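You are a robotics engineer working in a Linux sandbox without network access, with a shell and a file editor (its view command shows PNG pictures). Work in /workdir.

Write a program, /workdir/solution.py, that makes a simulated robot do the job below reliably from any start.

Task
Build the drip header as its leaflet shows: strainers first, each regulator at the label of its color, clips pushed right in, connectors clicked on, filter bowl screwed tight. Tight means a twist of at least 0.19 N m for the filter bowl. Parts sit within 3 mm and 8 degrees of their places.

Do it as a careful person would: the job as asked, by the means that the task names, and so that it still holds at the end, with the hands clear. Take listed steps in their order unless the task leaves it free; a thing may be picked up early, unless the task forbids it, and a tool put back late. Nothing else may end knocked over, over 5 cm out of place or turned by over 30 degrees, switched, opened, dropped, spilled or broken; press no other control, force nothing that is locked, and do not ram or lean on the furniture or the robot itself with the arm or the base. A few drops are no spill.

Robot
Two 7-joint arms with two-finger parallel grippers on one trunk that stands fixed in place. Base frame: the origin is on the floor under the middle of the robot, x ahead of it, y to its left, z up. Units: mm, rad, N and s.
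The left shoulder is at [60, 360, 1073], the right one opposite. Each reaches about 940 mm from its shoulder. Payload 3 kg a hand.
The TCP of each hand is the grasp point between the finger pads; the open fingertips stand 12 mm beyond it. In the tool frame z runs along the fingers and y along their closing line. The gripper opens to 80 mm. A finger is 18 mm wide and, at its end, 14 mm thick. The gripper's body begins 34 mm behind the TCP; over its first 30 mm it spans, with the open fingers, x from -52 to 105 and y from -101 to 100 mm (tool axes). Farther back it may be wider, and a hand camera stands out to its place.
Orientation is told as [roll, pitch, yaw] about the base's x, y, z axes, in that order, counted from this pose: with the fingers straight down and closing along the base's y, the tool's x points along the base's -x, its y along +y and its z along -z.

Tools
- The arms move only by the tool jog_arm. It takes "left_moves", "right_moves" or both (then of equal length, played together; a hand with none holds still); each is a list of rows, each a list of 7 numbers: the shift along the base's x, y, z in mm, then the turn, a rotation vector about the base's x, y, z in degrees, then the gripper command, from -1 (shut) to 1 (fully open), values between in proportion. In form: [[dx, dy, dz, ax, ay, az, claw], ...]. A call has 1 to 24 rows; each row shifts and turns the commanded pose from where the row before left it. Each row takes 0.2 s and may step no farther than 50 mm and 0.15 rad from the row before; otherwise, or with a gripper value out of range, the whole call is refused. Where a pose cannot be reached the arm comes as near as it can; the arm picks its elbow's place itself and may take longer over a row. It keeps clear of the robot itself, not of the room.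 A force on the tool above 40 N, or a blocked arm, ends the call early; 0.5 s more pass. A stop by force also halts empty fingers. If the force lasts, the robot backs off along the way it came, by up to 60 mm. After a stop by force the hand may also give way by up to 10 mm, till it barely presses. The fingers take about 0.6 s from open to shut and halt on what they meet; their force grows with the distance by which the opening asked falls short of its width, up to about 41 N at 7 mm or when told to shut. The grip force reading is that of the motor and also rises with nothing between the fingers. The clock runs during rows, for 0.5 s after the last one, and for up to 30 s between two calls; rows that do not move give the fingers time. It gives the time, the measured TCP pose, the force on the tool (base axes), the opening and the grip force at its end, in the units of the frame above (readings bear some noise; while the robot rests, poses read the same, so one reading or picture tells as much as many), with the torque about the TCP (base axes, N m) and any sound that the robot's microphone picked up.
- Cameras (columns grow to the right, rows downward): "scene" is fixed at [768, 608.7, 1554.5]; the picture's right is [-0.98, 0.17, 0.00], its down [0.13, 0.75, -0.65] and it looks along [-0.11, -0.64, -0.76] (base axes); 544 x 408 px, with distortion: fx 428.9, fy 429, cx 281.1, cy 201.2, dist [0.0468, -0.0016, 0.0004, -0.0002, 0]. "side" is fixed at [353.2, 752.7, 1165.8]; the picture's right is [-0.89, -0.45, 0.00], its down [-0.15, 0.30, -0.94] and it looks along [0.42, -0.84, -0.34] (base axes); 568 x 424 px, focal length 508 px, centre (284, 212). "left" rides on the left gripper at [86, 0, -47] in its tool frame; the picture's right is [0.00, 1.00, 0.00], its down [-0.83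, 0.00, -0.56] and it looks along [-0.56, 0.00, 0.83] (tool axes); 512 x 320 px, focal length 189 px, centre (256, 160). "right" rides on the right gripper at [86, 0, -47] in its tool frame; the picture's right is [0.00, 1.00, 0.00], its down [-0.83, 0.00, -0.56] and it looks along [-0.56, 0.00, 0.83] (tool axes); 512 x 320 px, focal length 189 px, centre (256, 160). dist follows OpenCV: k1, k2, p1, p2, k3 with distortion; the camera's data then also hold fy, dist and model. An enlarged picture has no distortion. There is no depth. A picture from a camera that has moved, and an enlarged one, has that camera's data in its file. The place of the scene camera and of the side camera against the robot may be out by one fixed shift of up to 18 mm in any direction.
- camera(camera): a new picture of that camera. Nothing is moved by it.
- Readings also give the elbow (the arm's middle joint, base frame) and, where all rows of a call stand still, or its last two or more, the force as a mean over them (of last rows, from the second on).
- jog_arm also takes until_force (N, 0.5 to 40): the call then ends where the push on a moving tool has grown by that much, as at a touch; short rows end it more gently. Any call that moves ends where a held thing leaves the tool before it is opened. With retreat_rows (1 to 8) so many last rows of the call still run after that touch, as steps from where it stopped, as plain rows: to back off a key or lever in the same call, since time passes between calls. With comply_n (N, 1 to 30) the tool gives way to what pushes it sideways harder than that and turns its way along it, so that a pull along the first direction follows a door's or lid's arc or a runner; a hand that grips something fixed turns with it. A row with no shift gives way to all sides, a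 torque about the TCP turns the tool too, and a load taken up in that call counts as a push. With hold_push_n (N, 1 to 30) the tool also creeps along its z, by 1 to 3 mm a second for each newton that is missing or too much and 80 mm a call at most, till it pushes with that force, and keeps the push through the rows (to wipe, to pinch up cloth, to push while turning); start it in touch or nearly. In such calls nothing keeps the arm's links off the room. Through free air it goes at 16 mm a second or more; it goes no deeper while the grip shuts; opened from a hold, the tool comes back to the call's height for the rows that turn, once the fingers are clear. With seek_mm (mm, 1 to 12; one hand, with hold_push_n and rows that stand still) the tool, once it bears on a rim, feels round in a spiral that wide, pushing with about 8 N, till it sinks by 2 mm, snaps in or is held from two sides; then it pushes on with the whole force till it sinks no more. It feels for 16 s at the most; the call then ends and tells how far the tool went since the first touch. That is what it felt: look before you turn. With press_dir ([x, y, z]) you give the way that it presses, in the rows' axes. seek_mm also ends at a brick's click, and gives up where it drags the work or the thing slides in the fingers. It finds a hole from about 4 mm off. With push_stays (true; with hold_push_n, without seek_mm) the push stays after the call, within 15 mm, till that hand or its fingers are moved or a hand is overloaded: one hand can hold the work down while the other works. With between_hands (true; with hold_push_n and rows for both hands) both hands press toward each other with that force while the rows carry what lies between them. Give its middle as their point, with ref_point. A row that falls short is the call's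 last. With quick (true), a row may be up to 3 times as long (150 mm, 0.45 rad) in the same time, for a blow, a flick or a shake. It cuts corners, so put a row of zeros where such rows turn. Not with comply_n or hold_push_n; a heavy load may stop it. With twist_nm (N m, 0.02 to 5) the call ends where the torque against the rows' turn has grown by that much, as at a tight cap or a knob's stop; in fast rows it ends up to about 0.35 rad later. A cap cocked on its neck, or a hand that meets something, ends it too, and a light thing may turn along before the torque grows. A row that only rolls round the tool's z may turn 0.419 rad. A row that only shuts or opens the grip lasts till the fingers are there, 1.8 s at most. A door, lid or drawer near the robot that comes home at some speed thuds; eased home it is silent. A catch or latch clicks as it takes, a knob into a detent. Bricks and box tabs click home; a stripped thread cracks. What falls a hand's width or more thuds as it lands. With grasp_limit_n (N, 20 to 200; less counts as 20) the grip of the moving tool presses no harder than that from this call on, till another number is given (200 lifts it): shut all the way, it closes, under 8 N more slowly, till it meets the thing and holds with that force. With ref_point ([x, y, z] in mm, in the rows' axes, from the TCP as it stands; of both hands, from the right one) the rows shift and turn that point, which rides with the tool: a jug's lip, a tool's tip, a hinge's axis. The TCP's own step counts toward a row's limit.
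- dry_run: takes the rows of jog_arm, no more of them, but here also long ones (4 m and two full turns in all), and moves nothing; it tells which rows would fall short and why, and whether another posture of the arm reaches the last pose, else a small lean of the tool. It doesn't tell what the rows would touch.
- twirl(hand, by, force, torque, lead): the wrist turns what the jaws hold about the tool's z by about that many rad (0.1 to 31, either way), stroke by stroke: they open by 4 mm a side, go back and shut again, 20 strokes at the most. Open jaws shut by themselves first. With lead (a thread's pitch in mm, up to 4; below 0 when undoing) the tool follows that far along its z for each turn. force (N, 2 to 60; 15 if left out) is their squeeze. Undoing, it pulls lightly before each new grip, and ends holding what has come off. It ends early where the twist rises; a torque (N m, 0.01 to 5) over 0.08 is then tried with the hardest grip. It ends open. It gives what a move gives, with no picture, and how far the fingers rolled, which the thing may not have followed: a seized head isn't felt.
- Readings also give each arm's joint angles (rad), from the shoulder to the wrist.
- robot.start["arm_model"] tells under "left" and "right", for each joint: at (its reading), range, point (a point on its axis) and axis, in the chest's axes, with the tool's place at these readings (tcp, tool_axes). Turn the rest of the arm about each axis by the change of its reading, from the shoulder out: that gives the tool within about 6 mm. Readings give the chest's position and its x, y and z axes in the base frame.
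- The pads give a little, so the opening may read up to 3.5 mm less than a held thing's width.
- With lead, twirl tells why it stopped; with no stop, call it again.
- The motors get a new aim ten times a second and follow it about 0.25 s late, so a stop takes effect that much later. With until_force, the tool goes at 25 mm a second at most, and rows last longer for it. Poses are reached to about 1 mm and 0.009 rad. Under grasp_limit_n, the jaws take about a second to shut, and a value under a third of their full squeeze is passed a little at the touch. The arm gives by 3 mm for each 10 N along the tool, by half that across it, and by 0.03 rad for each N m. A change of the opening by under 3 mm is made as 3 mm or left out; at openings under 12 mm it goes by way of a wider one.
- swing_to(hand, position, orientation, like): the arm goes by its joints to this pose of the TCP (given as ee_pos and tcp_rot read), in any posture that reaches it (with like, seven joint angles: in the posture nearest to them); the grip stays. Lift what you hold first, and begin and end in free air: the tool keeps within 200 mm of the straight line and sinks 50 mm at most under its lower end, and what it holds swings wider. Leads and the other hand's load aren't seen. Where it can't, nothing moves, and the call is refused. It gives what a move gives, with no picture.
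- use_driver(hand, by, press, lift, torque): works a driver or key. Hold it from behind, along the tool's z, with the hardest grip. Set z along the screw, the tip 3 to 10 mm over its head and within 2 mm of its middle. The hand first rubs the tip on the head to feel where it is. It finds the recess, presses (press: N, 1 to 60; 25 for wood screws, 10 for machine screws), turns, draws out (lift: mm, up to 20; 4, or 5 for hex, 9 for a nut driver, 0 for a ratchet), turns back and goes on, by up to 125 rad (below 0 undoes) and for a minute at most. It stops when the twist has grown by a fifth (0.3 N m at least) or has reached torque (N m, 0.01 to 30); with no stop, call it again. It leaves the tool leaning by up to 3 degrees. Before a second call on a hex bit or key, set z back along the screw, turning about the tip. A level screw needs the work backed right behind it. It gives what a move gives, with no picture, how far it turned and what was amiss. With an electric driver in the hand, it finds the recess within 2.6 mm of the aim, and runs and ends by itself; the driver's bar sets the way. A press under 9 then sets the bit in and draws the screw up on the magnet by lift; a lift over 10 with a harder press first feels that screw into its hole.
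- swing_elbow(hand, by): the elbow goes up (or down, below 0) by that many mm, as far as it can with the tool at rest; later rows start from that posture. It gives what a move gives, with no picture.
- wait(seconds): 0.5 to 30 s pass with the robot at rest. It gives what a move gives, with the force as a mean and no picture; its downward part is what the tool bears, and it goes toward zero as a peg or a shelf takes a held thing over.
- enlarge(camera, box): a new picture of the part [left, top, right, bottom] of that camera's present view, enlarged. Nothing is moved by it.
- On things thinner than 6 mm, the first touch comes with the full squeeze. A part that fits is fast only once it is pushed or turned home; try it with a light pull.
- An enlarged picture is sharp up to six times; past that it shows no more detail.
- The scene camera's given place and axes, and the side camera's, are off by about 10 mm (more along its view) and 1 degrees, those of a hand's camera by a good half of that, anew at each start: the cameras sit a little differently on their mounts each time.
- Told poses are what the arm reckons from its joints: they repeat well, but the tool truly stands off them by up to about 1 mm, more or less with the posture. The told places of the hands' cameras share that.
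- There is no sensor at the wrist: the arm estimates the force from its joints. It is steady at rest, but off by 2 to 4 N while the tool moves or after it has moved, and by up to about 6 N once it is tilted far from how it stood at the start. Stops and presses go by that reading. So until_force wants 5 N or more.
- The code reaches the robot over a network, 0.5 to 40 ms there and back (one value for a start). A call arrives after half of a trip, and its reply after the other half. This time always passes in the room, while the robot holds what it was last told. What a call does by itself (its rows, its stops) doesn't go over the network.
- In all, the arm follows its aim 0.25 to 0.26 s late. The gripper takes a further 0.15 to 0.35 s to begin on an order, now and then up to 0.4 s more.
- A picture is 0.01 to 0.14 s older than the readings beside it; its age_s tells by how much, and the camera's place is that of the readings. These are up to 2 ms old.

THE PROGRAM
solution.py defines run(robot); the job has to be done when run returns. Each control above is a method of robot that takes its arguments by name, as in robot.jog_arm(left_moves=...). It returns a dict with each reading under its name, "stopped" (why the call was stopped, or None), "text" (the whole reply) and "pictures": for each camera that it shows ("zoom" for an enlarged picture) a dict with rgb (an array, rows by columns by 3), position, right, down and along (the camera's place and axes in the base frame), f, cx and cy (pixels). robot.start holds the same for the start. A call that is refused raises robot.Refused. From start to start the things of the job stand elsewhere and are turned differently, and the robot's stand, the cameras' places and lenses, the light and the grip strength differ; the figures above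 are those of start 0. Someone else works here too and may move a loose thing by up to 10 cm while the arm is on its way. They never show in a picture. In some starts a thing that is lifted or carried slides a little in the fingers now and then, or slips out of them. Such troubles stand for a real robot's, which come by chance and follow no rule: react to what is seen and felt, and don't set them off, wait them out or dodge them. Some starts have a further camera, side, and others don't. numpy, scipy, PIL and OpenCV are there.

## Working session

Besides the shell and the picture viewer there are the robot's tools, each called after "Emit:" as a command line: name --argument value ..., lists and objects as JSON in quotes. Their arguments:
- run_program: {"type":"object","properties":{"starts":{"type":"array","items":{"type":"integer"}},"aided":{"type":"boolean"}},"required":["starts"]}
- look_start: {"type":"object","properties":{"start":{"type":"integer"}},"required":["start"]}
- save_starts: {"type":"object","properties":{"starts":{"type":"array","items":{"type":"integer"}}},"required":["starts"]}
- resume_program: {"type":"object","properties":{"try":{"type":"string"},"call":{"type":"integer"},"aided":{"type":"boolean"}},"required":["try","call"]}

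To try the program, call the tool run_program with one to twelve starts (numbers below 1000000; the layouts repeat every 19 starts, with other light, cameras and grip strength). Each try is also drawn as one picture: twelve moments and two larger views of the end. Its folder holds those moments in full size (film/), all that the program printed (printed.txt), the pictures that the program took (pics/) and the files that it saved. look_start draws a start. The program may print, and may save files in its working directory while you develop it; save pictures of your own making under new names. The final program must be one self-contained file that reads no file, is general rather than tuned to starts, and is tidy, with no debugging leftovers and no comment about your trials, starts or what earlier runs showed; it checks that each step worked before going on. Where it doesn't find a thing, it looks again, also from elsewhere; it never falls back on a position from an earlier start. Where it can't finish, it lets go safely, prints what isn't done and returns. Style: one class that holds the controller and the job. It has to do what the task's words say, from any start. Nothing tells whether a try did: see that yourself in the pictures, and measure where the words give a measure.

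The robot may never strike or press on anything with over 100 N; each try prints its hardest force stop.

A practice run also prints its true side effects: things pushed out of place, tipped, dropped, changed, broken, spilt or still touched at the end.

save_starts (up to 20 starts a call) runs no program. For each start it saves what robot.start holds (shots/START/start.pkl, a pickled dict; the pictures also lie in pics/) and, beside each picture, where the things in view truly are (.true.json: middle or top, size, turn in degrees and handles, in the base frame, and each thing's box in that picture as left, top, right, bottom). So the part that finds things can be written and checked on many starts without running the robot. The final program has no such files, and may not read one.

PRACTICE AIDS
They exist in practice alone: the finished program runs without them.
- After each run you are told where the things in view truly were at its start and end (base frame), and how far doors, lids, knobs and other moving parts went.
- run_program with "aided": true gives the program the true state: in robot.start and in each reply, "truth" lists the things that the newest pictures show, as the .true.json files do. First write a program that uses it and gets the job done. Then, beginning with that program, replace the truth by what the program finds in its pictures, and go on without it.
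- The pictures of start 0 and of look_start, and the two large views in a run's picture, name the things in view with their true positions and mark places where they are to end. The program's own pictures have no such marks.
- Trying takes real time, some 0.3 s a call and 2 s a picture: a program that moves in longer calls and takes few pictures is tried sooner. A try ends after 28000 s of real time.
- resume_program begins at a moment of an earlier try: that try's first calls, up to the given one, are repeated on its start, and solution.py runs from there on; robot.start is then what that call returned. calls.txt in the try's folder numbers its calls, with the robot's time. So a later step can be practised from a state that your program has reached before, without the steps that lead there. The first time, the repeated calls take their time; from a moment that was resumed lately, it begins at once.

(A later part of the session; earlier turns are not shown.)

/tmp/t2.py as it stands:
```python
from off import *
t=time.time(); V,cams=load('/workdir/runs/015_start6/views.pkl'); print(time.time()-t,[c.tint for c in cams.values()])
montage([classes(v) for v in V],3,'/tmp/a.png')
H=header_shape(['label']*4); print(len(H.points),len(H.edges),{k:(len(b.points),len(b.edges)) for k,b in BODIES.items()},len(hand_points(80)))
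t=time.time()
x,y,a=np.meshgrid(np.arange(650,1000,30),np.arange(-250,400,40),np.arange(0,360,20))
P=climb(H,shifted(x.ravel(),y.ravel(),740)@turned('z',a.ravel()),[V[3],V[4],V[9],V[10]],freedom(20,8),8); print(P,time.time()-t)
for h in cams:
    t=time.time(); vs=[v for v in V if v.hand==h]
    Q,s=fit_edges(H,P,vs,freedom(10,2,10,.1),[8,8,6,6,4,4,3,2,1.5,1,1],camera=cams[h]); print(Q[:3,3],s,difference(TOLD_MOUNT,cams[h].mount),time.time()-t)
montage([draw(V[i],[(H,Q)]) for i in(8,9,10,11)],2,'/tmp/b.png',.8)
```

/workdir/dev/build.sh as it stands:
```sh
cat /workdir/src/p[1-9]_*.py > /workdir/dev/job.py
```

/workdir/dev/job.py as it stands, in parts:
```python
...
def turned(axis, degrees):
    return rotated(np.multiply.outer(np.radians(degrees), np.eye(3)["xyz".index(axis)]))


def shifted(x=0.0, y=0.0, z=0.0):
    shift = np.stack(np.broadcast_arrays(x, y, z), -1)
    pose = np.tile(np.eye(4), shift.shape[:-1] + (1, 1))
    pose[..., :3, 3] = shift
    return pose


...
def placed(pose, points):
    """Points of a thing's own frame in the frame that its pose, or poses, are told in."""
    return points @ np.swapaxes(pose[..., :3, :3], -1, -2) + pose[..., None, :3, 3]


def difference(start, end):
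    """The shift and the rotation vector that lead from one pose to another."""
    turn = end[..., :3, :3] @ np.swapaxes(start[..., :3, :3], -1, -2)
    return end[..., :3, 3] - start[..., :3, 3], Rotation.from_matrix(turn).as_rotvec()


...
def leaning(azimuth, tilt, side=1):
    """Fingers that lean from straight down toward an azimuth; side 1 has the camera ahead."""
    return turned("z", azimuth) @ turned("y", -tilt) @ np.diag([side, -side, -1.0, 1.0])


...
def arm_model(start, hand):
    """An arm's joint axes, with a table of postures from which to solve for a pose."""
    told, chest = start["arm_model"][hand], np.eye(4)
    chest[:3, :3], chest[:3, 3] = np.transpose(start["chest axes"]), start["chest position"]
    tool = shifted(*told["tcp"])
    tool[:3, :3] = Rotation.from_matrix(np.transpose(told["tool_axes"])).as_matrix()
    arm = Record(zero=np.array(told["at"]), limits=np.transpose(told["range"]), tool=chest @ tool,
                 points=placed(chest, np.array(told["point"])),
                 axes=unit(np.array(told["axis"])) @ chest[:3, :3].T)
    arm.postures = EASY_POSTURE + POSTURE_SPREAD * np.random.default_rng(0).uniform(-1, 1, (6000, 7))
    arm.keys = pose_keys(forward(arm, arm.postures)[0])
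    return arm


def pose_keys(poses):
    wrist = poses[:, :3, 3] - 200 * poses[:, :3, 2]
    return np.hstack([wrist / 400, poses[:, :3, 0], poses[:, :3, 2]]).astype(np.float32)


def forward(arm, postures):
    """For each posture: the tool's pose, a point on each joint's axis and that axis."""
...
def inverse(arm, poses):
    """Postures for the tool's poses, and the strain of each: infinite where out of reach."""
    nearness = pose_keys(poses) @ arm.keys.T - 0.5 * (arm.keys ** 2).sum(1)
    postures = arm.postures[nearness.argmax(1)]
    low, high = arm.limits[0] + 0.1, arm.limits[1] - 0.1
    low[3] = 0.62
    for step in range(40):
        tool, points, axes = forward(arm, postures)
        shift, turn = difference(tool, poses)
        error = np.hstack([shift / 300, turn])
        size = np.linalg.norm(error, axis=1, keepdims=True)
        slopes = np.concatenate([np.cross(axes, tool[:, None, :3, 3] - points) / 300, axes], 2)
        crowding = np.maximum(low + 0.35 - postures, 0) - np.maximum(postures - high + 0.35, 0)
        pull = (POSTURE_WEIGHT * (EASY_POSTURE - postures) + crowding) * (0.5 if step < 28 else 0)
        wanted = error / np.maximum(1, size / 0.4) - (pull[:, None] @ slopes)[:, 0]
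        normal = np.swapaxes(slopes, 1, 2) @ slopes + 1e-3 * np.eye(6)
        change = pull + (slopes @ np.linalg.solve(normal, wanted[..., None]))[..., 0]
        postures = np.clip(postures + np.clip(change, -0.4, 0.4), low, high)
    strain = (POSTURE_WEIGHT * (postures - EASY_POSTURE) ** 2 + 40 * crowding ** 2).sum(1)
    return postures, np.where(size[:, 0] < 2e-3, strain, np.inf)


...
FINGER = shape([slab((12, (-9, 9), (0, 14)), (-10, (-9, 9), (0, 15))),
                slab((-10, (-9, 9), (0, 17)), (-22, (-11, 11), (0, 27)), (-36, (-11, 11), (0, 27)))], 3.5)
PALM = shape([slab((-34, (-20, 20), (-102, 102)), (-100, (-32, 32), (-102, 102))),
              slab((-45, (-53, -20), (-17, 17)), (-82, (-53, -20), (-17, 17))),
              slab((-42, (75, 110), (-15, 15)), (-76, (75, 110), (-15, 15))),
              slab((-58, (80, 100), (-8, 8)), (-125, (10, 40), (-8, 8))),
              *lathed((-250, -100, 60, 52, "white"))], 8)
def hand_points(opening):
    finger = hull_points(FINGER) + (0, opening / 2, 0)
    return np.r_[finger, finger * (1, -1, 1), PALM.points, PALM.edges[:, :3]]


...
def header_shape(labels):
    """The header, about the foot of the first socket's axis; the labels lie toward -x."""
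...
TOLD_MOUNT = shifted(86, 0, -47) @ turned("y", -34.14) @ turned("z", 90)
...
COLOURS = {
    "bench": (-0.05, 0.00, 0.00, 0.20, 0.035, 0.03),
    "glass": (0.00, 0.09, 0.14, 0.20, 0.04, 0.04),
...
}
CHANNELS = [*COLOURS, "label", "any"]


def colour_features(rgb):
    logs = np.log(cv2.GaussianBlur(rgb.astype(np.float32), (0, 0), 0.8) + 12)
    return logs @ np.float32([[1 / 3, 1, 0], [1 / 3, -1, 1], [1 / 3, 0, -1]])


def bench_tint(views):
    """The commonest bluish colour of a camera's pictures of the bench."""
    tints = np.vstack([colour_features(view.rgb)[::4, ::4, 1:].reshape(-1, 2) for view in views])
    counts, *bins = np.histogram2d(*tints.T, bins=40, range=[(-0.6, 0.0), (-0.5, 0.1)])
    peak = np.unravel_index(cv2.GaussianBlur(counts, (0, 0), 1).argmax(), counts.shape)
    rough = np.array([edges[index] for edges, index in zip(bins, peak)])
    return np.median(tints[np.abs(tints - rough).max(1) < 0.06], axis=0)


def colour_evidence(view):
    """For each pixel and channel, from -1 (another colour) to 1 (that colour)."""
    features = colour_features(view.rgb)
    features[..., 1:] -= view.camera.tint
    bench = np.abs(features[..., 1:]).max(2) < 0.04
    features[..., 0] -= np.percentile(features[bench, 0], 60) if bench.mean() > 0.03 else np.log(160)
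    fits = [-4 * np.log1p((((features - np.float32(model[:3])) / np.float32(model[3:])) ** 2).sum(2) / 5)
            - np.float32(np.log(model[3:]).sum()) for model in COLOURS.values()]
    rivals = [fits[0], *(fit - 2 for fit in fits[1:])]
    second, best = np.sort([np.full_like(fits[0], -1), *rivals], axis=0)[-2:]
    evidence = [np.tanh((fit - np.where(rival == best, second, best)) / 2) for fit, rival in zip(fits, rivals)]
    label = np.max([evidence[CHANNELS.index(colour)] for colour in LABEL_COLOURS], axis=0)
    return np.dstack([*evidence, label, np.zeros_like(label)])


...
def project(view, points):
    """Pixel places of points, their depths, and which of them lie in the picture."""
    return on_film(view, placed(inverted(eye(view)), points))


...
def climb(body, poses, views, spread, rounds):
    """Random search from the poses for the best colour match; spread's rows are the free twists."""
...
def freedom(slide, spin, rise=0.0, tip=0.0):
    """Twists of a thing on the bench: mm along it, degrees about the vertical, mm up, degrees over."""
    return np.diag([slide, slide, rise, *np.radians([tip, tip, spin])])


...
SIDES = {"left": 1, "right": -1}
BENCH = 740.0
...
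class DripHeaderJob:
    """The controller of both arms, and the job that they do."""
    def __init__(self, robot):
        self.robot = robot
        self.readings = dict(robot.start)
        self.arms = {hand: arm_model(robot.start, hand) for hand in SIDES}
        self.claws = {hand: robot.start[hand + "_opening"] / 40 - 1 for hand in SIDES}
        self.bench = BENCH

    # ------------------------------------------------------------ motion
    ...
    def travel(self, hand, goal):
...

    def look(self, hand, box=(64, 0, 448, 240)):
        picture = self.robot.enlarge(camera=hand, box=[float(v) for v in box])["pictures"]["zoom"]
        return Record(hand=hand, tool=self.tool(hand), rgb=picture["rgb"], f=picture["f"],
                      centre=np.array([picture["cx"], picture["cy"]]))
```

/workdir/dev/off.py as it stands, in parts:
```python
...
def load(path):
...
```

View /tmp/a.png

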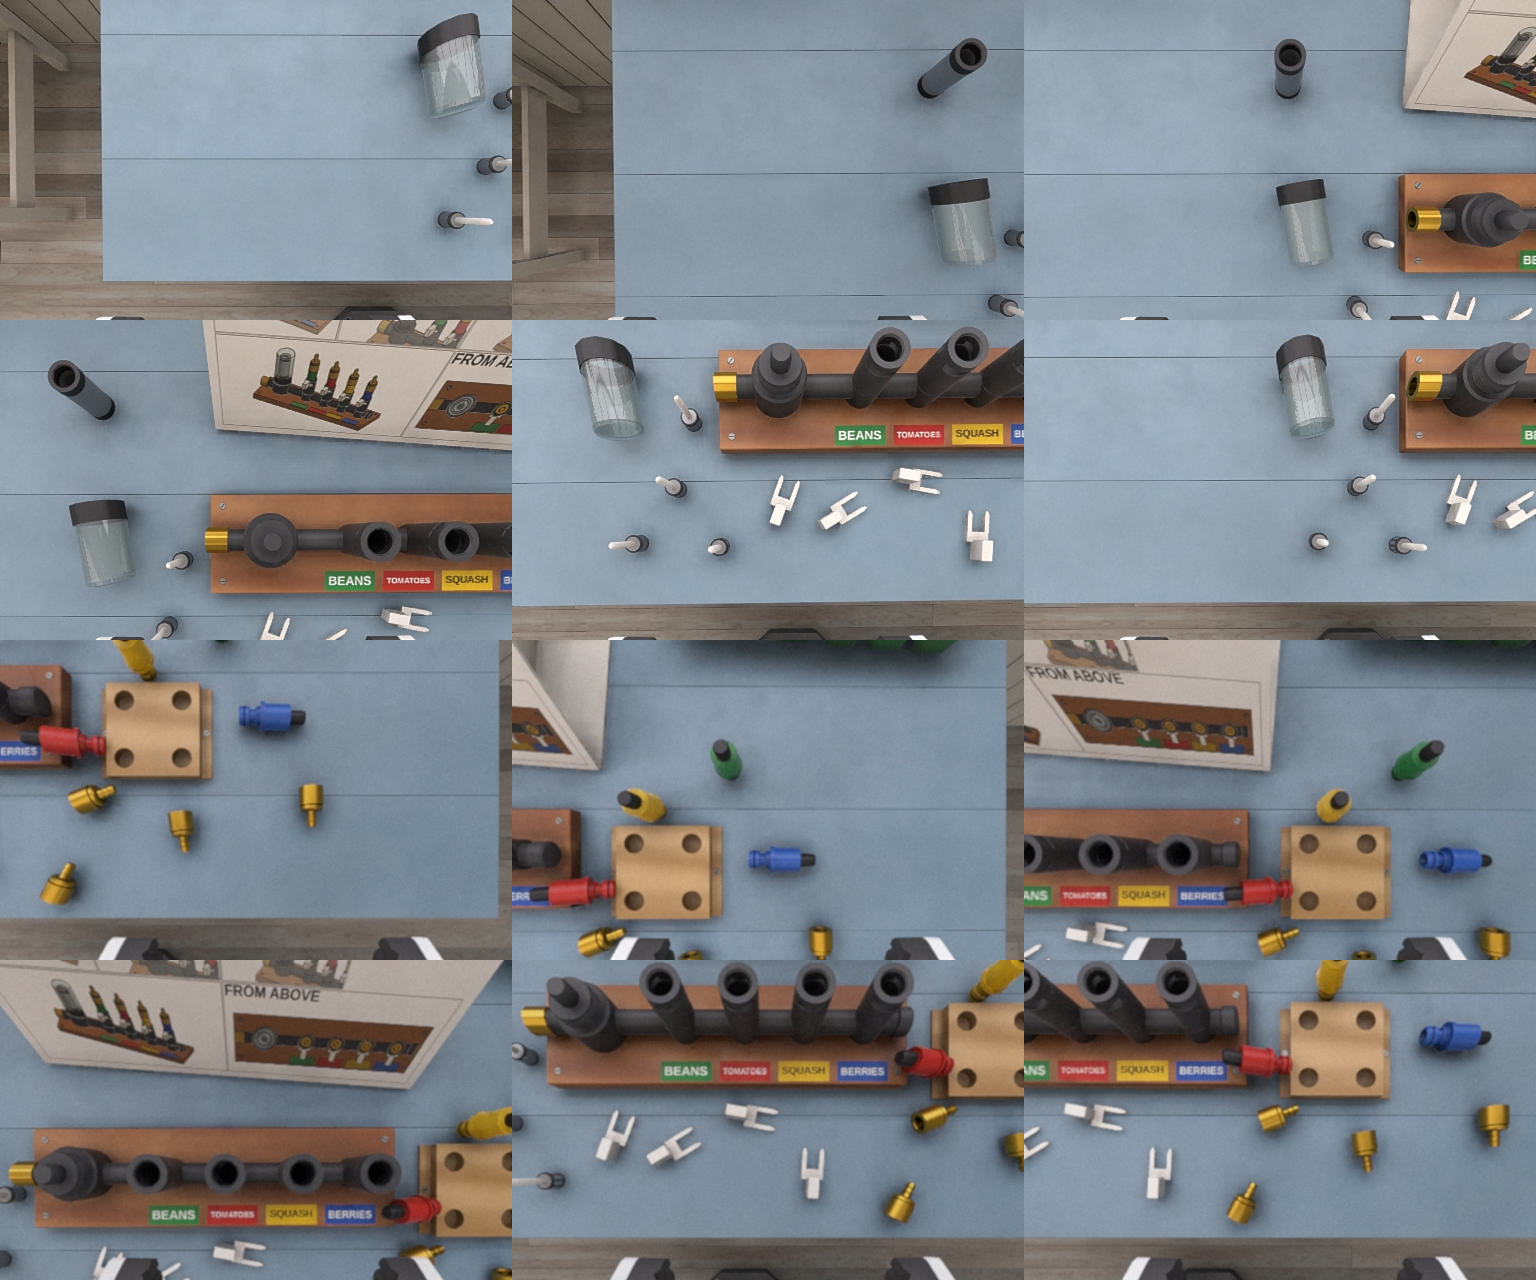

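View /tmp/b.png

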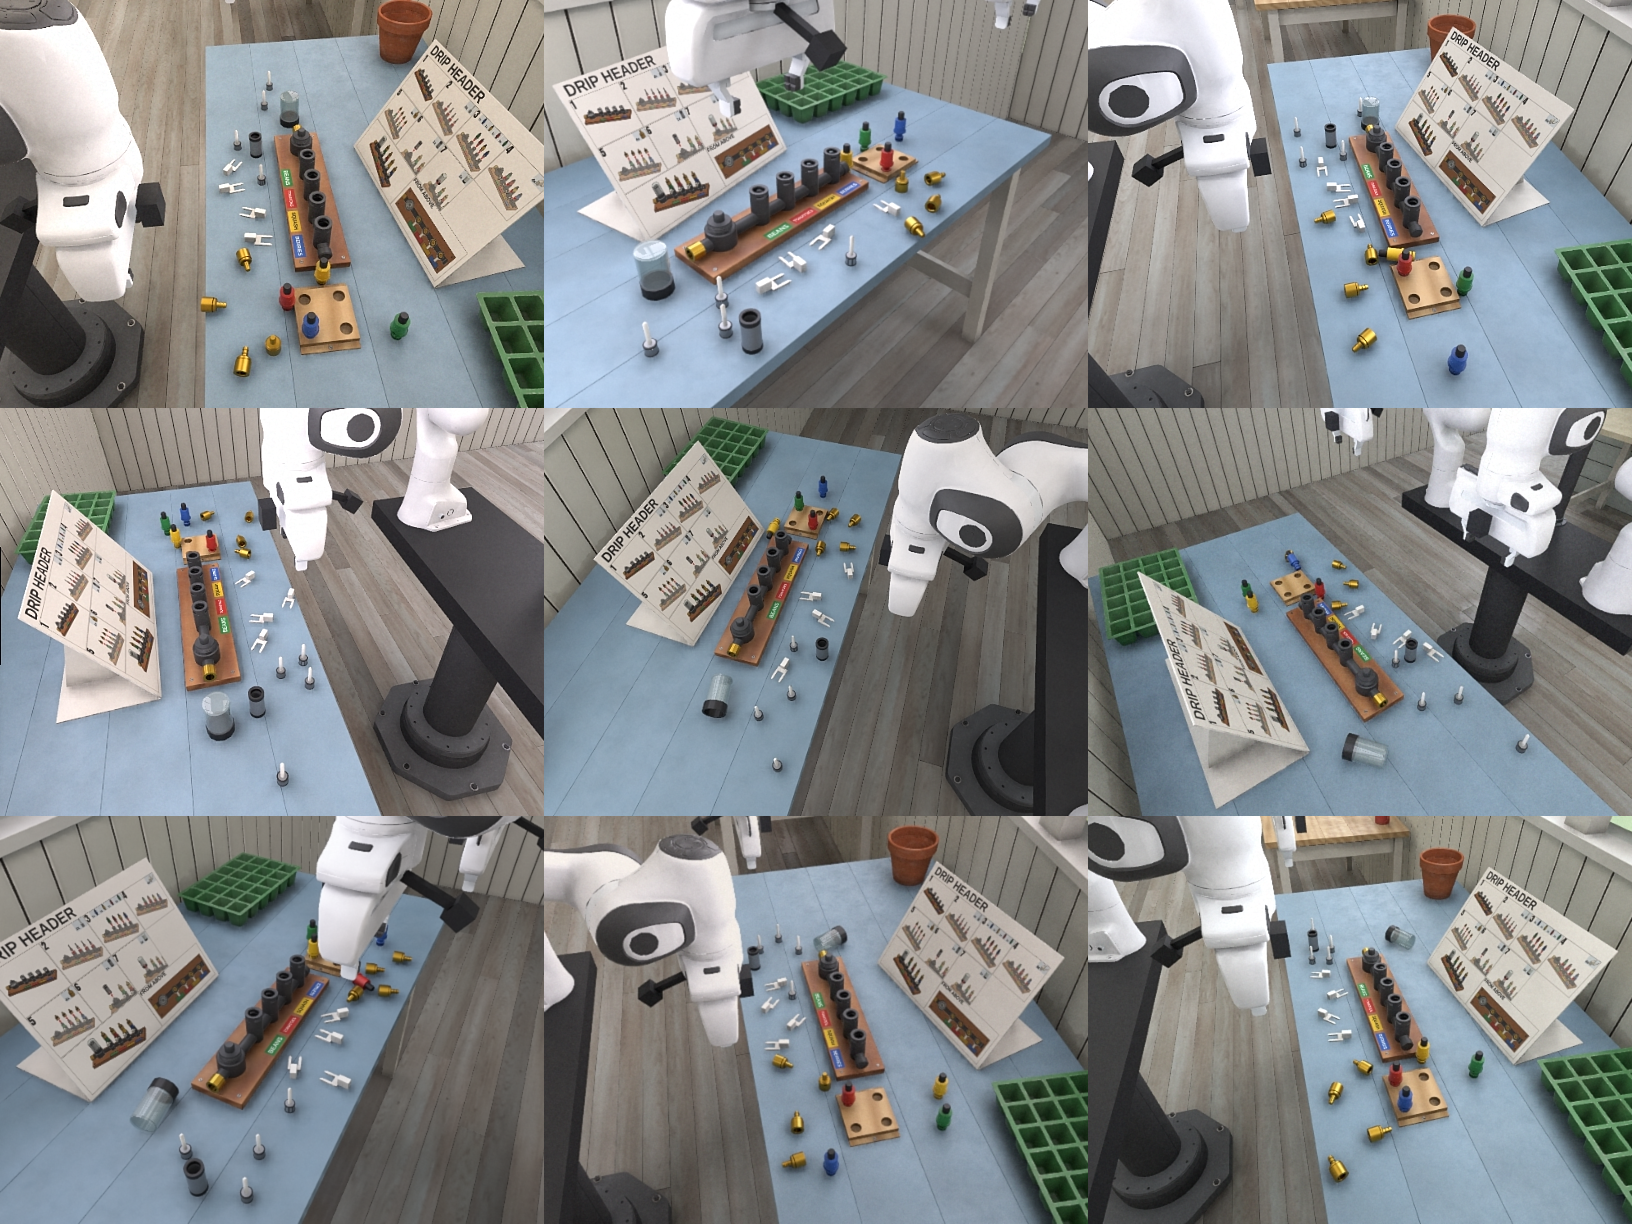

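```bash
cat > /workdir/dev/py <<'E'
#!/bin/sh
sh /workdir/dev/build.sh
OMP_NUM_THREADS=1 OPENBLAS_NUM_THREADS=1 PYTHONPATH=$PYTHONPATH:/workdir/dev exec python3 "$@"
E
chmod +x /workdir/dev/py; /workdir/dev/py /tmp/t2.py
```

```text
1.9202163219451904 [array([-0.1 , -0.08], dtype=float32), array([-0.11, -0.1 ], dtype=float32)]
2735 1080 {'rack': (507, 408), 'green regulator': (318, 312), 'red regulator': (318, 312), 'yellow regulator': (318, 312), 'blue regulator': (318, 312), 'connector': (239, 144), 'bowl': (352, 96), 'screen': (355, 168), 'clip': (368, 296), 'strainer': (273, 216)} 3732
[[  1.    -0.01   0.   776.3 ]
 [  0.01   1.     0.    -7.43]
 [  0.     0.     1.   740.  ]
 [  0.     0.     0.     1.  ]] 7.932582855224609
[771.32 -14.43 744.68] 0.673131504257332 (array([ 1.82, 10.27, -1.28]), array([-0.  , -0.01,  0.  ])) 0.532630443572998
[773.96 -10.02 752.68] 0.565793347070945 (array([  1.77,   0.09, -10.11]), array([-0., -0., -0.])) 0.8375964164733887
```

```bash
cat > /tmp/t3.py <<'E'
from off import *
V,cams=load('/workdir/runs/015_start6/views.pkl')
for i in(0,1,6,7): print(V[i].rgb[100,250],V[i].rgb[200,300], colour_features(V[i].rgb)[200,300],V[i].f,V[i].centre)
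E
/workdir/dev/py /tmp/t3.py
```

```text
[156 174 188] [149 166 179] [ 5.17 -0.1  -0.07] 252.2 [256.  213.3]
[141 156 169] [131 149 163] [ 5.07 -0.11 -0.09] 252.2 [256.  213.3]
[ 95 109 122] [112 129 143] [ 4.95 -0.13 -0.1 ] 252.2 [256.  213.3]
[138 154 170] [121 141 157] [ 5.01 -0.13 -0.1 ] 252.2 [256.  213.3]
```

View /tmp/a.png

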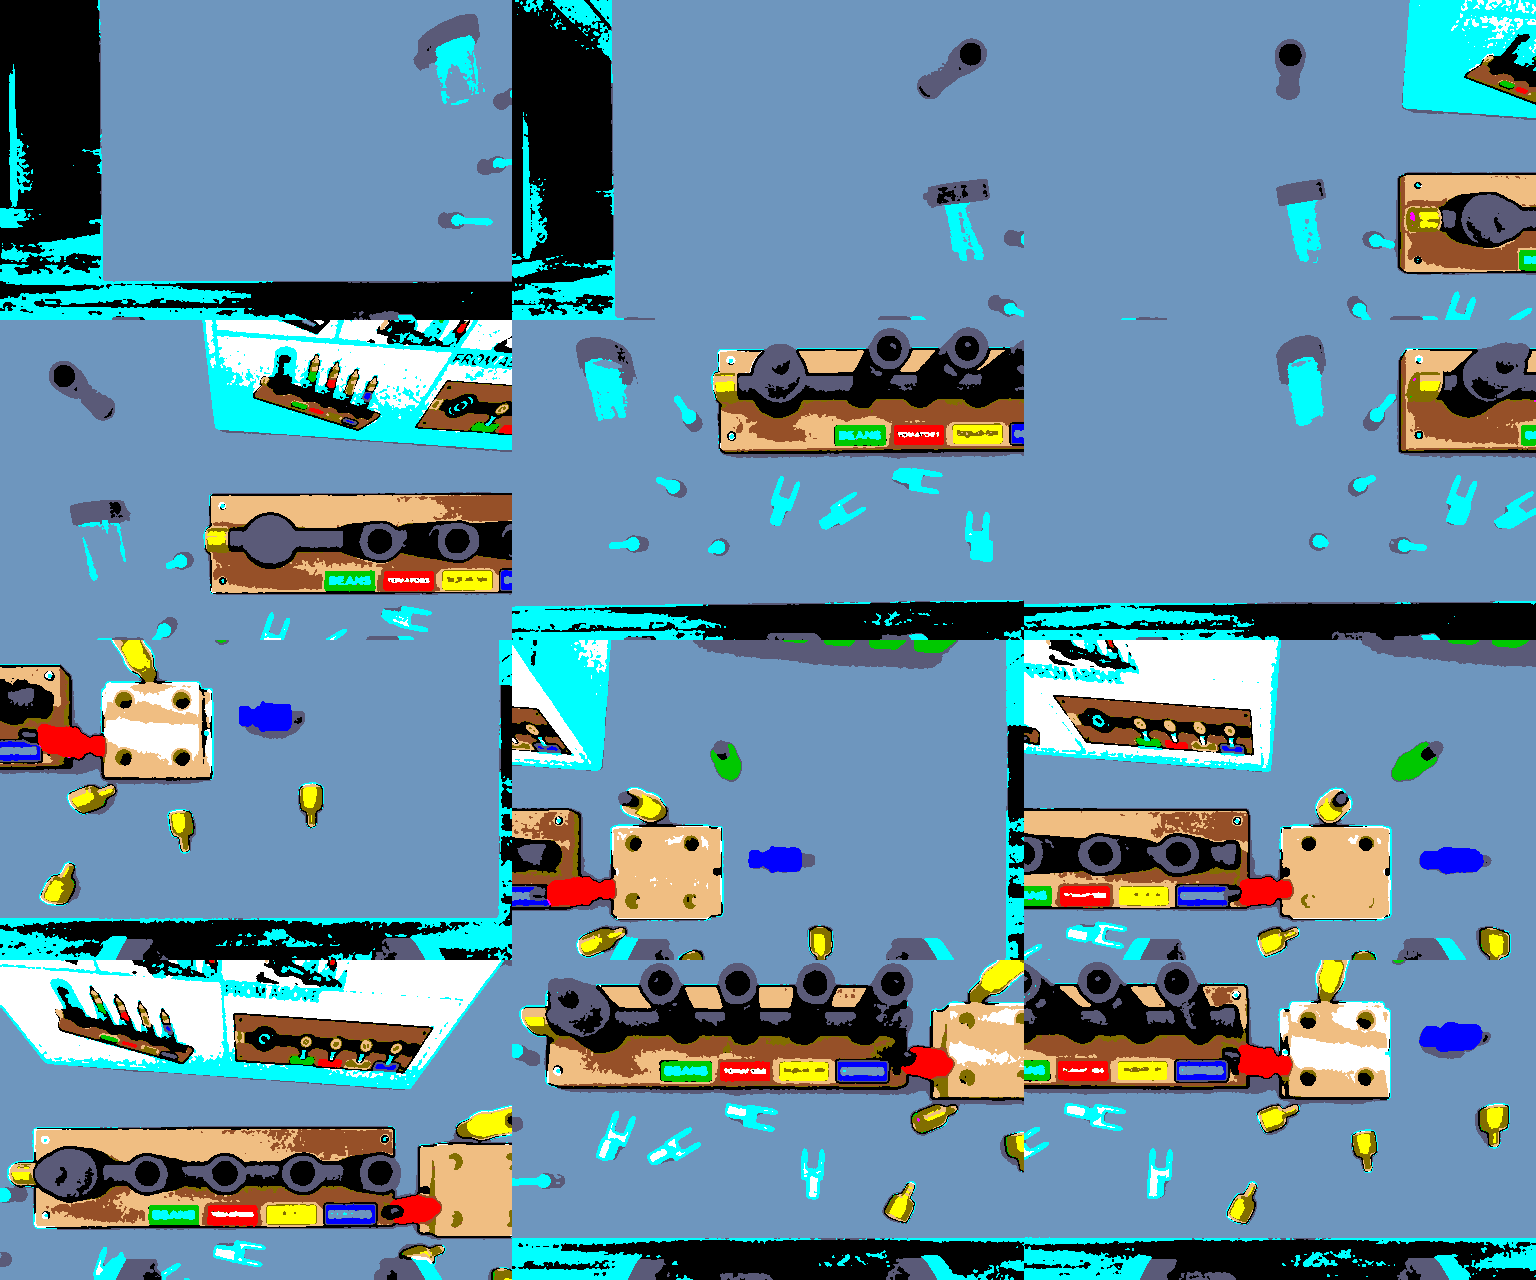

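```bash
cat > /tmp/t3.py <<'E'
from off import *
V,cams=load('/workdir/runs/015_start6/views.pkl')
for name,i,u,v in[('board',3,330,190),('board',9,200,185),('board',4,280,115),('dark',3,270,220),('dark',9,190,215),('dark',4,360,60),('wood',6,150,90),('wood',7,150,230),('white',4,468,230),('white',11,133,225),('glass',3,100,230),('glass',4,100,70),('mesh',3,88,77),('brass',6,311,155),('yellow',8,308,177),('blue',7,270,220),('green',7,218,128),('red',7,60,250)]:
    f=colour_features(V[i].rgb); f[...,1:]-=V[i].camera.tint; b=np.abs(f[...,1:]).max(2)<.04; f[...,0]-=np.percentile(f[b,0],60); print(name,f[v-1:v+2,u-1:u+2].mean((0,1)))
E
/workdir/dev/py /tmp/t3.py
```

```text
board [-0.24  0.43  0.38]
board [-0.29  0.45  0.37]
board [-0.44  0.46  0.3 ]
dark [-0.57  0.12  0.06]
dark [-0.76  0.15  0.07]
dark [-1.07  0.13  0.1 ]
wood [0.11 0.3  0.33]
wood [0.03 0.31 0.39]
white [0.09 0.13 0.1 ]
white [0.31 0.14 0.11]
glass [-0.05  0.04  0.07]
glass [0.07 0.08 0.06]
mesh [-0.58  0.02  0.02]
brass [-0.12  0.35  1.01]
yellow [-0.39  0.38  1.16]
blue [-0.28 -0.19 -0.41]
green [-0.75 -0.47  0.46]
red [-0.27  0.95  0.11]
```

```bash
cd /workdir/src; python3 - <<'E'
s=open('p4_vision.py').read()
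a=s.index('    "bench": ('); b=s.index('}\nCHANNELS')
s=s[:a]+'''    "bench": (-0.05, 0.00, 0.00, 0.18, 0.02, 0.02),
    "glass": (0.00, 0.05, 0.07, 0.15, 0.03, 0.03),
    "white": (0.22, 0.13, 0.10, 0.13, 0.03, 0.03),
    "dark": (-0.90, 0.13, 0.08, 0.35, 0.05, 0.05),
    "mesh": (-0.62, 0.04, 0.02, 0.22, 0.04, 0.04),
    "board": (-0.35, 0.45, 0.36, 0.18, 0.05, 0.06),
    "wood": (0.03, 0.31, 0.37, 0.16, 0.04, 0.06),
    "brass": (-0.55, 0.35, 0.90, 0.35, 0.08, 0.25),
    "yellow": (-0.30, 0.35, 1.10, 0.22, 0.06, 0.20),
    "red": (-0.45, 0.95, 0.12, 0.25, 0.20, 0.08),
    "green": (-0.75, -0.45, 0.45, 0.30, 0.18, 0.12),
    "blue": (-0.40, -0.20, -0.42, 0.25, 0.10, 0.12),
'''+s[b:]
s=s.replace('range=[(-0.6, 0.0), (-0.5, 0.1)]','range=[(-0.4, 0.0), (-0.35, 0.05)]').replace('max(1) < 0.06]','max(1) < 0.04]').replace("max(2) < 0.04","max(2) < 0.03")
open('p4_vision.py','w').write(s)
s=open('p1_geometry.py').read()
s=s.replace('''    nearness = pose_keys(poses) @ arm.keys.T - 0.5 * (arm.keys ** 2).sum(1)
''','''    nearness = pose_keys(poses) @ arm.keys.T - arm.handicaps
''').replace('''    arm.keys = pose_keys(forward(arm, arm.postures)[0])
''','''    arm.keys = pose_keys(forward(arm, arm.postures)[0])
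    arm.handicaps = np.float32(0.5 * (arm.keys ** 2).sum(1) + 0.06 * arm.postures[:, 4] ** 2)
''')
open('p1_geometry.py','w').write(s)
s=open('p9_job.py').read()
s=s[:s.index('    def look(')]+'''    def look(self, hand, target=None, zoom=1.36):
        """A picture by a hand's camera: around a target, or of all that lies ahead of the fingers."""
        tool, camera, size = self.tool(hand), self.cameras[hand], np.array([512, 320])
        view = Record(hand=hand, tool=tool, camera=camera, f=189, centre=size / 2, rgb=np.empty(size[::-1]))
        spot = np.array([256, 0]) if target is None else project(view, target[None])[0][0]
        corner = np.clip(spot - size / zoom / 2, 0, size - size / zoom - 0.01)
        box = np.r_[corner, corner + size / zoom].tolist()
        picture = self.robot.enlarge(camera=hand, box=box)["pictures"]["zoom"]
        view.rgb, view.f, view.centre = picture["rgb"], picture["f"], np.array([picture["cx"], picture["cy"]])
        view.smooth = cv2.GaussianBlur(view.rgb.astype(np.float32), (0, 0), 0.7)
        gap = shifted(y=self.readings[hand + "_opening"] / 2)
        view.own_hand = [(FINGER, tool @ gap), (FINGER, tool @ turned("z", 180) @ gap), (PALM, tool)]
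        return view

    def vantage(self, hand, target, distance, orientation):
        """The tool's pose, so turned, whose camera looks at a target from a distance."""
        camera = orientation @ self.cameras[hand].mount
        return shifted(*(target - distance * camera[:3, 2] - camera[:3, 3])) @ orientation
'''
s=s.replace("        self.bench = BENCH\n","        self.cameras = {hand: Record(mount=TOLD_MOUNT, tint=None) for hand in SIDES}\n        self.bench = BENCH\n")
open('p9_job.py','w').write(s)
E
sh /workdir/dev/build.sh
cat > /workdir/solution.py <<'E'
import sys,pickle; sys.path.insert(0,'/workdir/dev')
from job import *
np.set_printoptions(precision=2,suppress=True,linewidth=160)
def run(robot):
    j=DripHeaderJob(robot); V=[]
    def go(h,P):
        q=j.travel(h,P); s,t=difference(j.tool(h),P)
        if np.abs(s).max()>2 or j.readings['stopped']: print(h,P[:3,3],s,t,q,np.array(j.readings[h+'_joint angles']),j.readings['stopped'],j.readings['time'])
    park={h:shifted(430,520*s,1060)@leaning(0,20,-1) for h,s in SIDES.items()}
    for h in SIDES: go(h,park[h])
    for h,s in SIDES.items():
        for x,y in[(630,460),(790,460),(790,280),(790,90),(630,90),(630,280)]:
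            go(h,shifted(x-45,s*y,953)@leaning(-10*s if y>400 else 0,34)); V.append(j.look(h))
        go(h,park[h]); j.cameras[h].tint=bench_tint(V[-6:])
    for v in V: v.evidence=colour_evidence(v)
    H=header_shape(['label']*4); x,y,a=np.meshgrid(np.arange(700,950,30),np.arange(-200,350,40),[-20,0,20])
    P=climb(H,shifted(x.ravel(),y.ravel(),740)@turned('z',a.ravel()),[V[3],V[4],V[9],V[10]],freedom(20,8),8)
    for h,s in SIDES.items():
        T=P[:3,3]+[-10,-70+50*s,50]
        for az,t,side,d in[(-15,12,-1,250),(-65,10,-1,260),(30,10,-1,250),(-15,35,-1,240),(-55,50,1,220)]:
            for dd in(d,d+40,d+80,d+120):
                Q=j.vantage(h,T,dd,leaning(az*s,t,side))
                if inverse(j.arms[h],Q[None])[1][0]<4 and placed(Q,hand_points(80))[:,2].min()>740+110: go(h,Q); V.append(j.look(h,T,2)); break
            else: print('no view',h,az,t)
        go(h,park[h])
    pickle.dump([{k:getattr(v,k) for k in('hand','tool','rgb','f','centre')} for v in V],open('views.pkl','wb')); pickle.dump(P,open('hdr.pkl','wb'))
E
```

```text
(no output)
```

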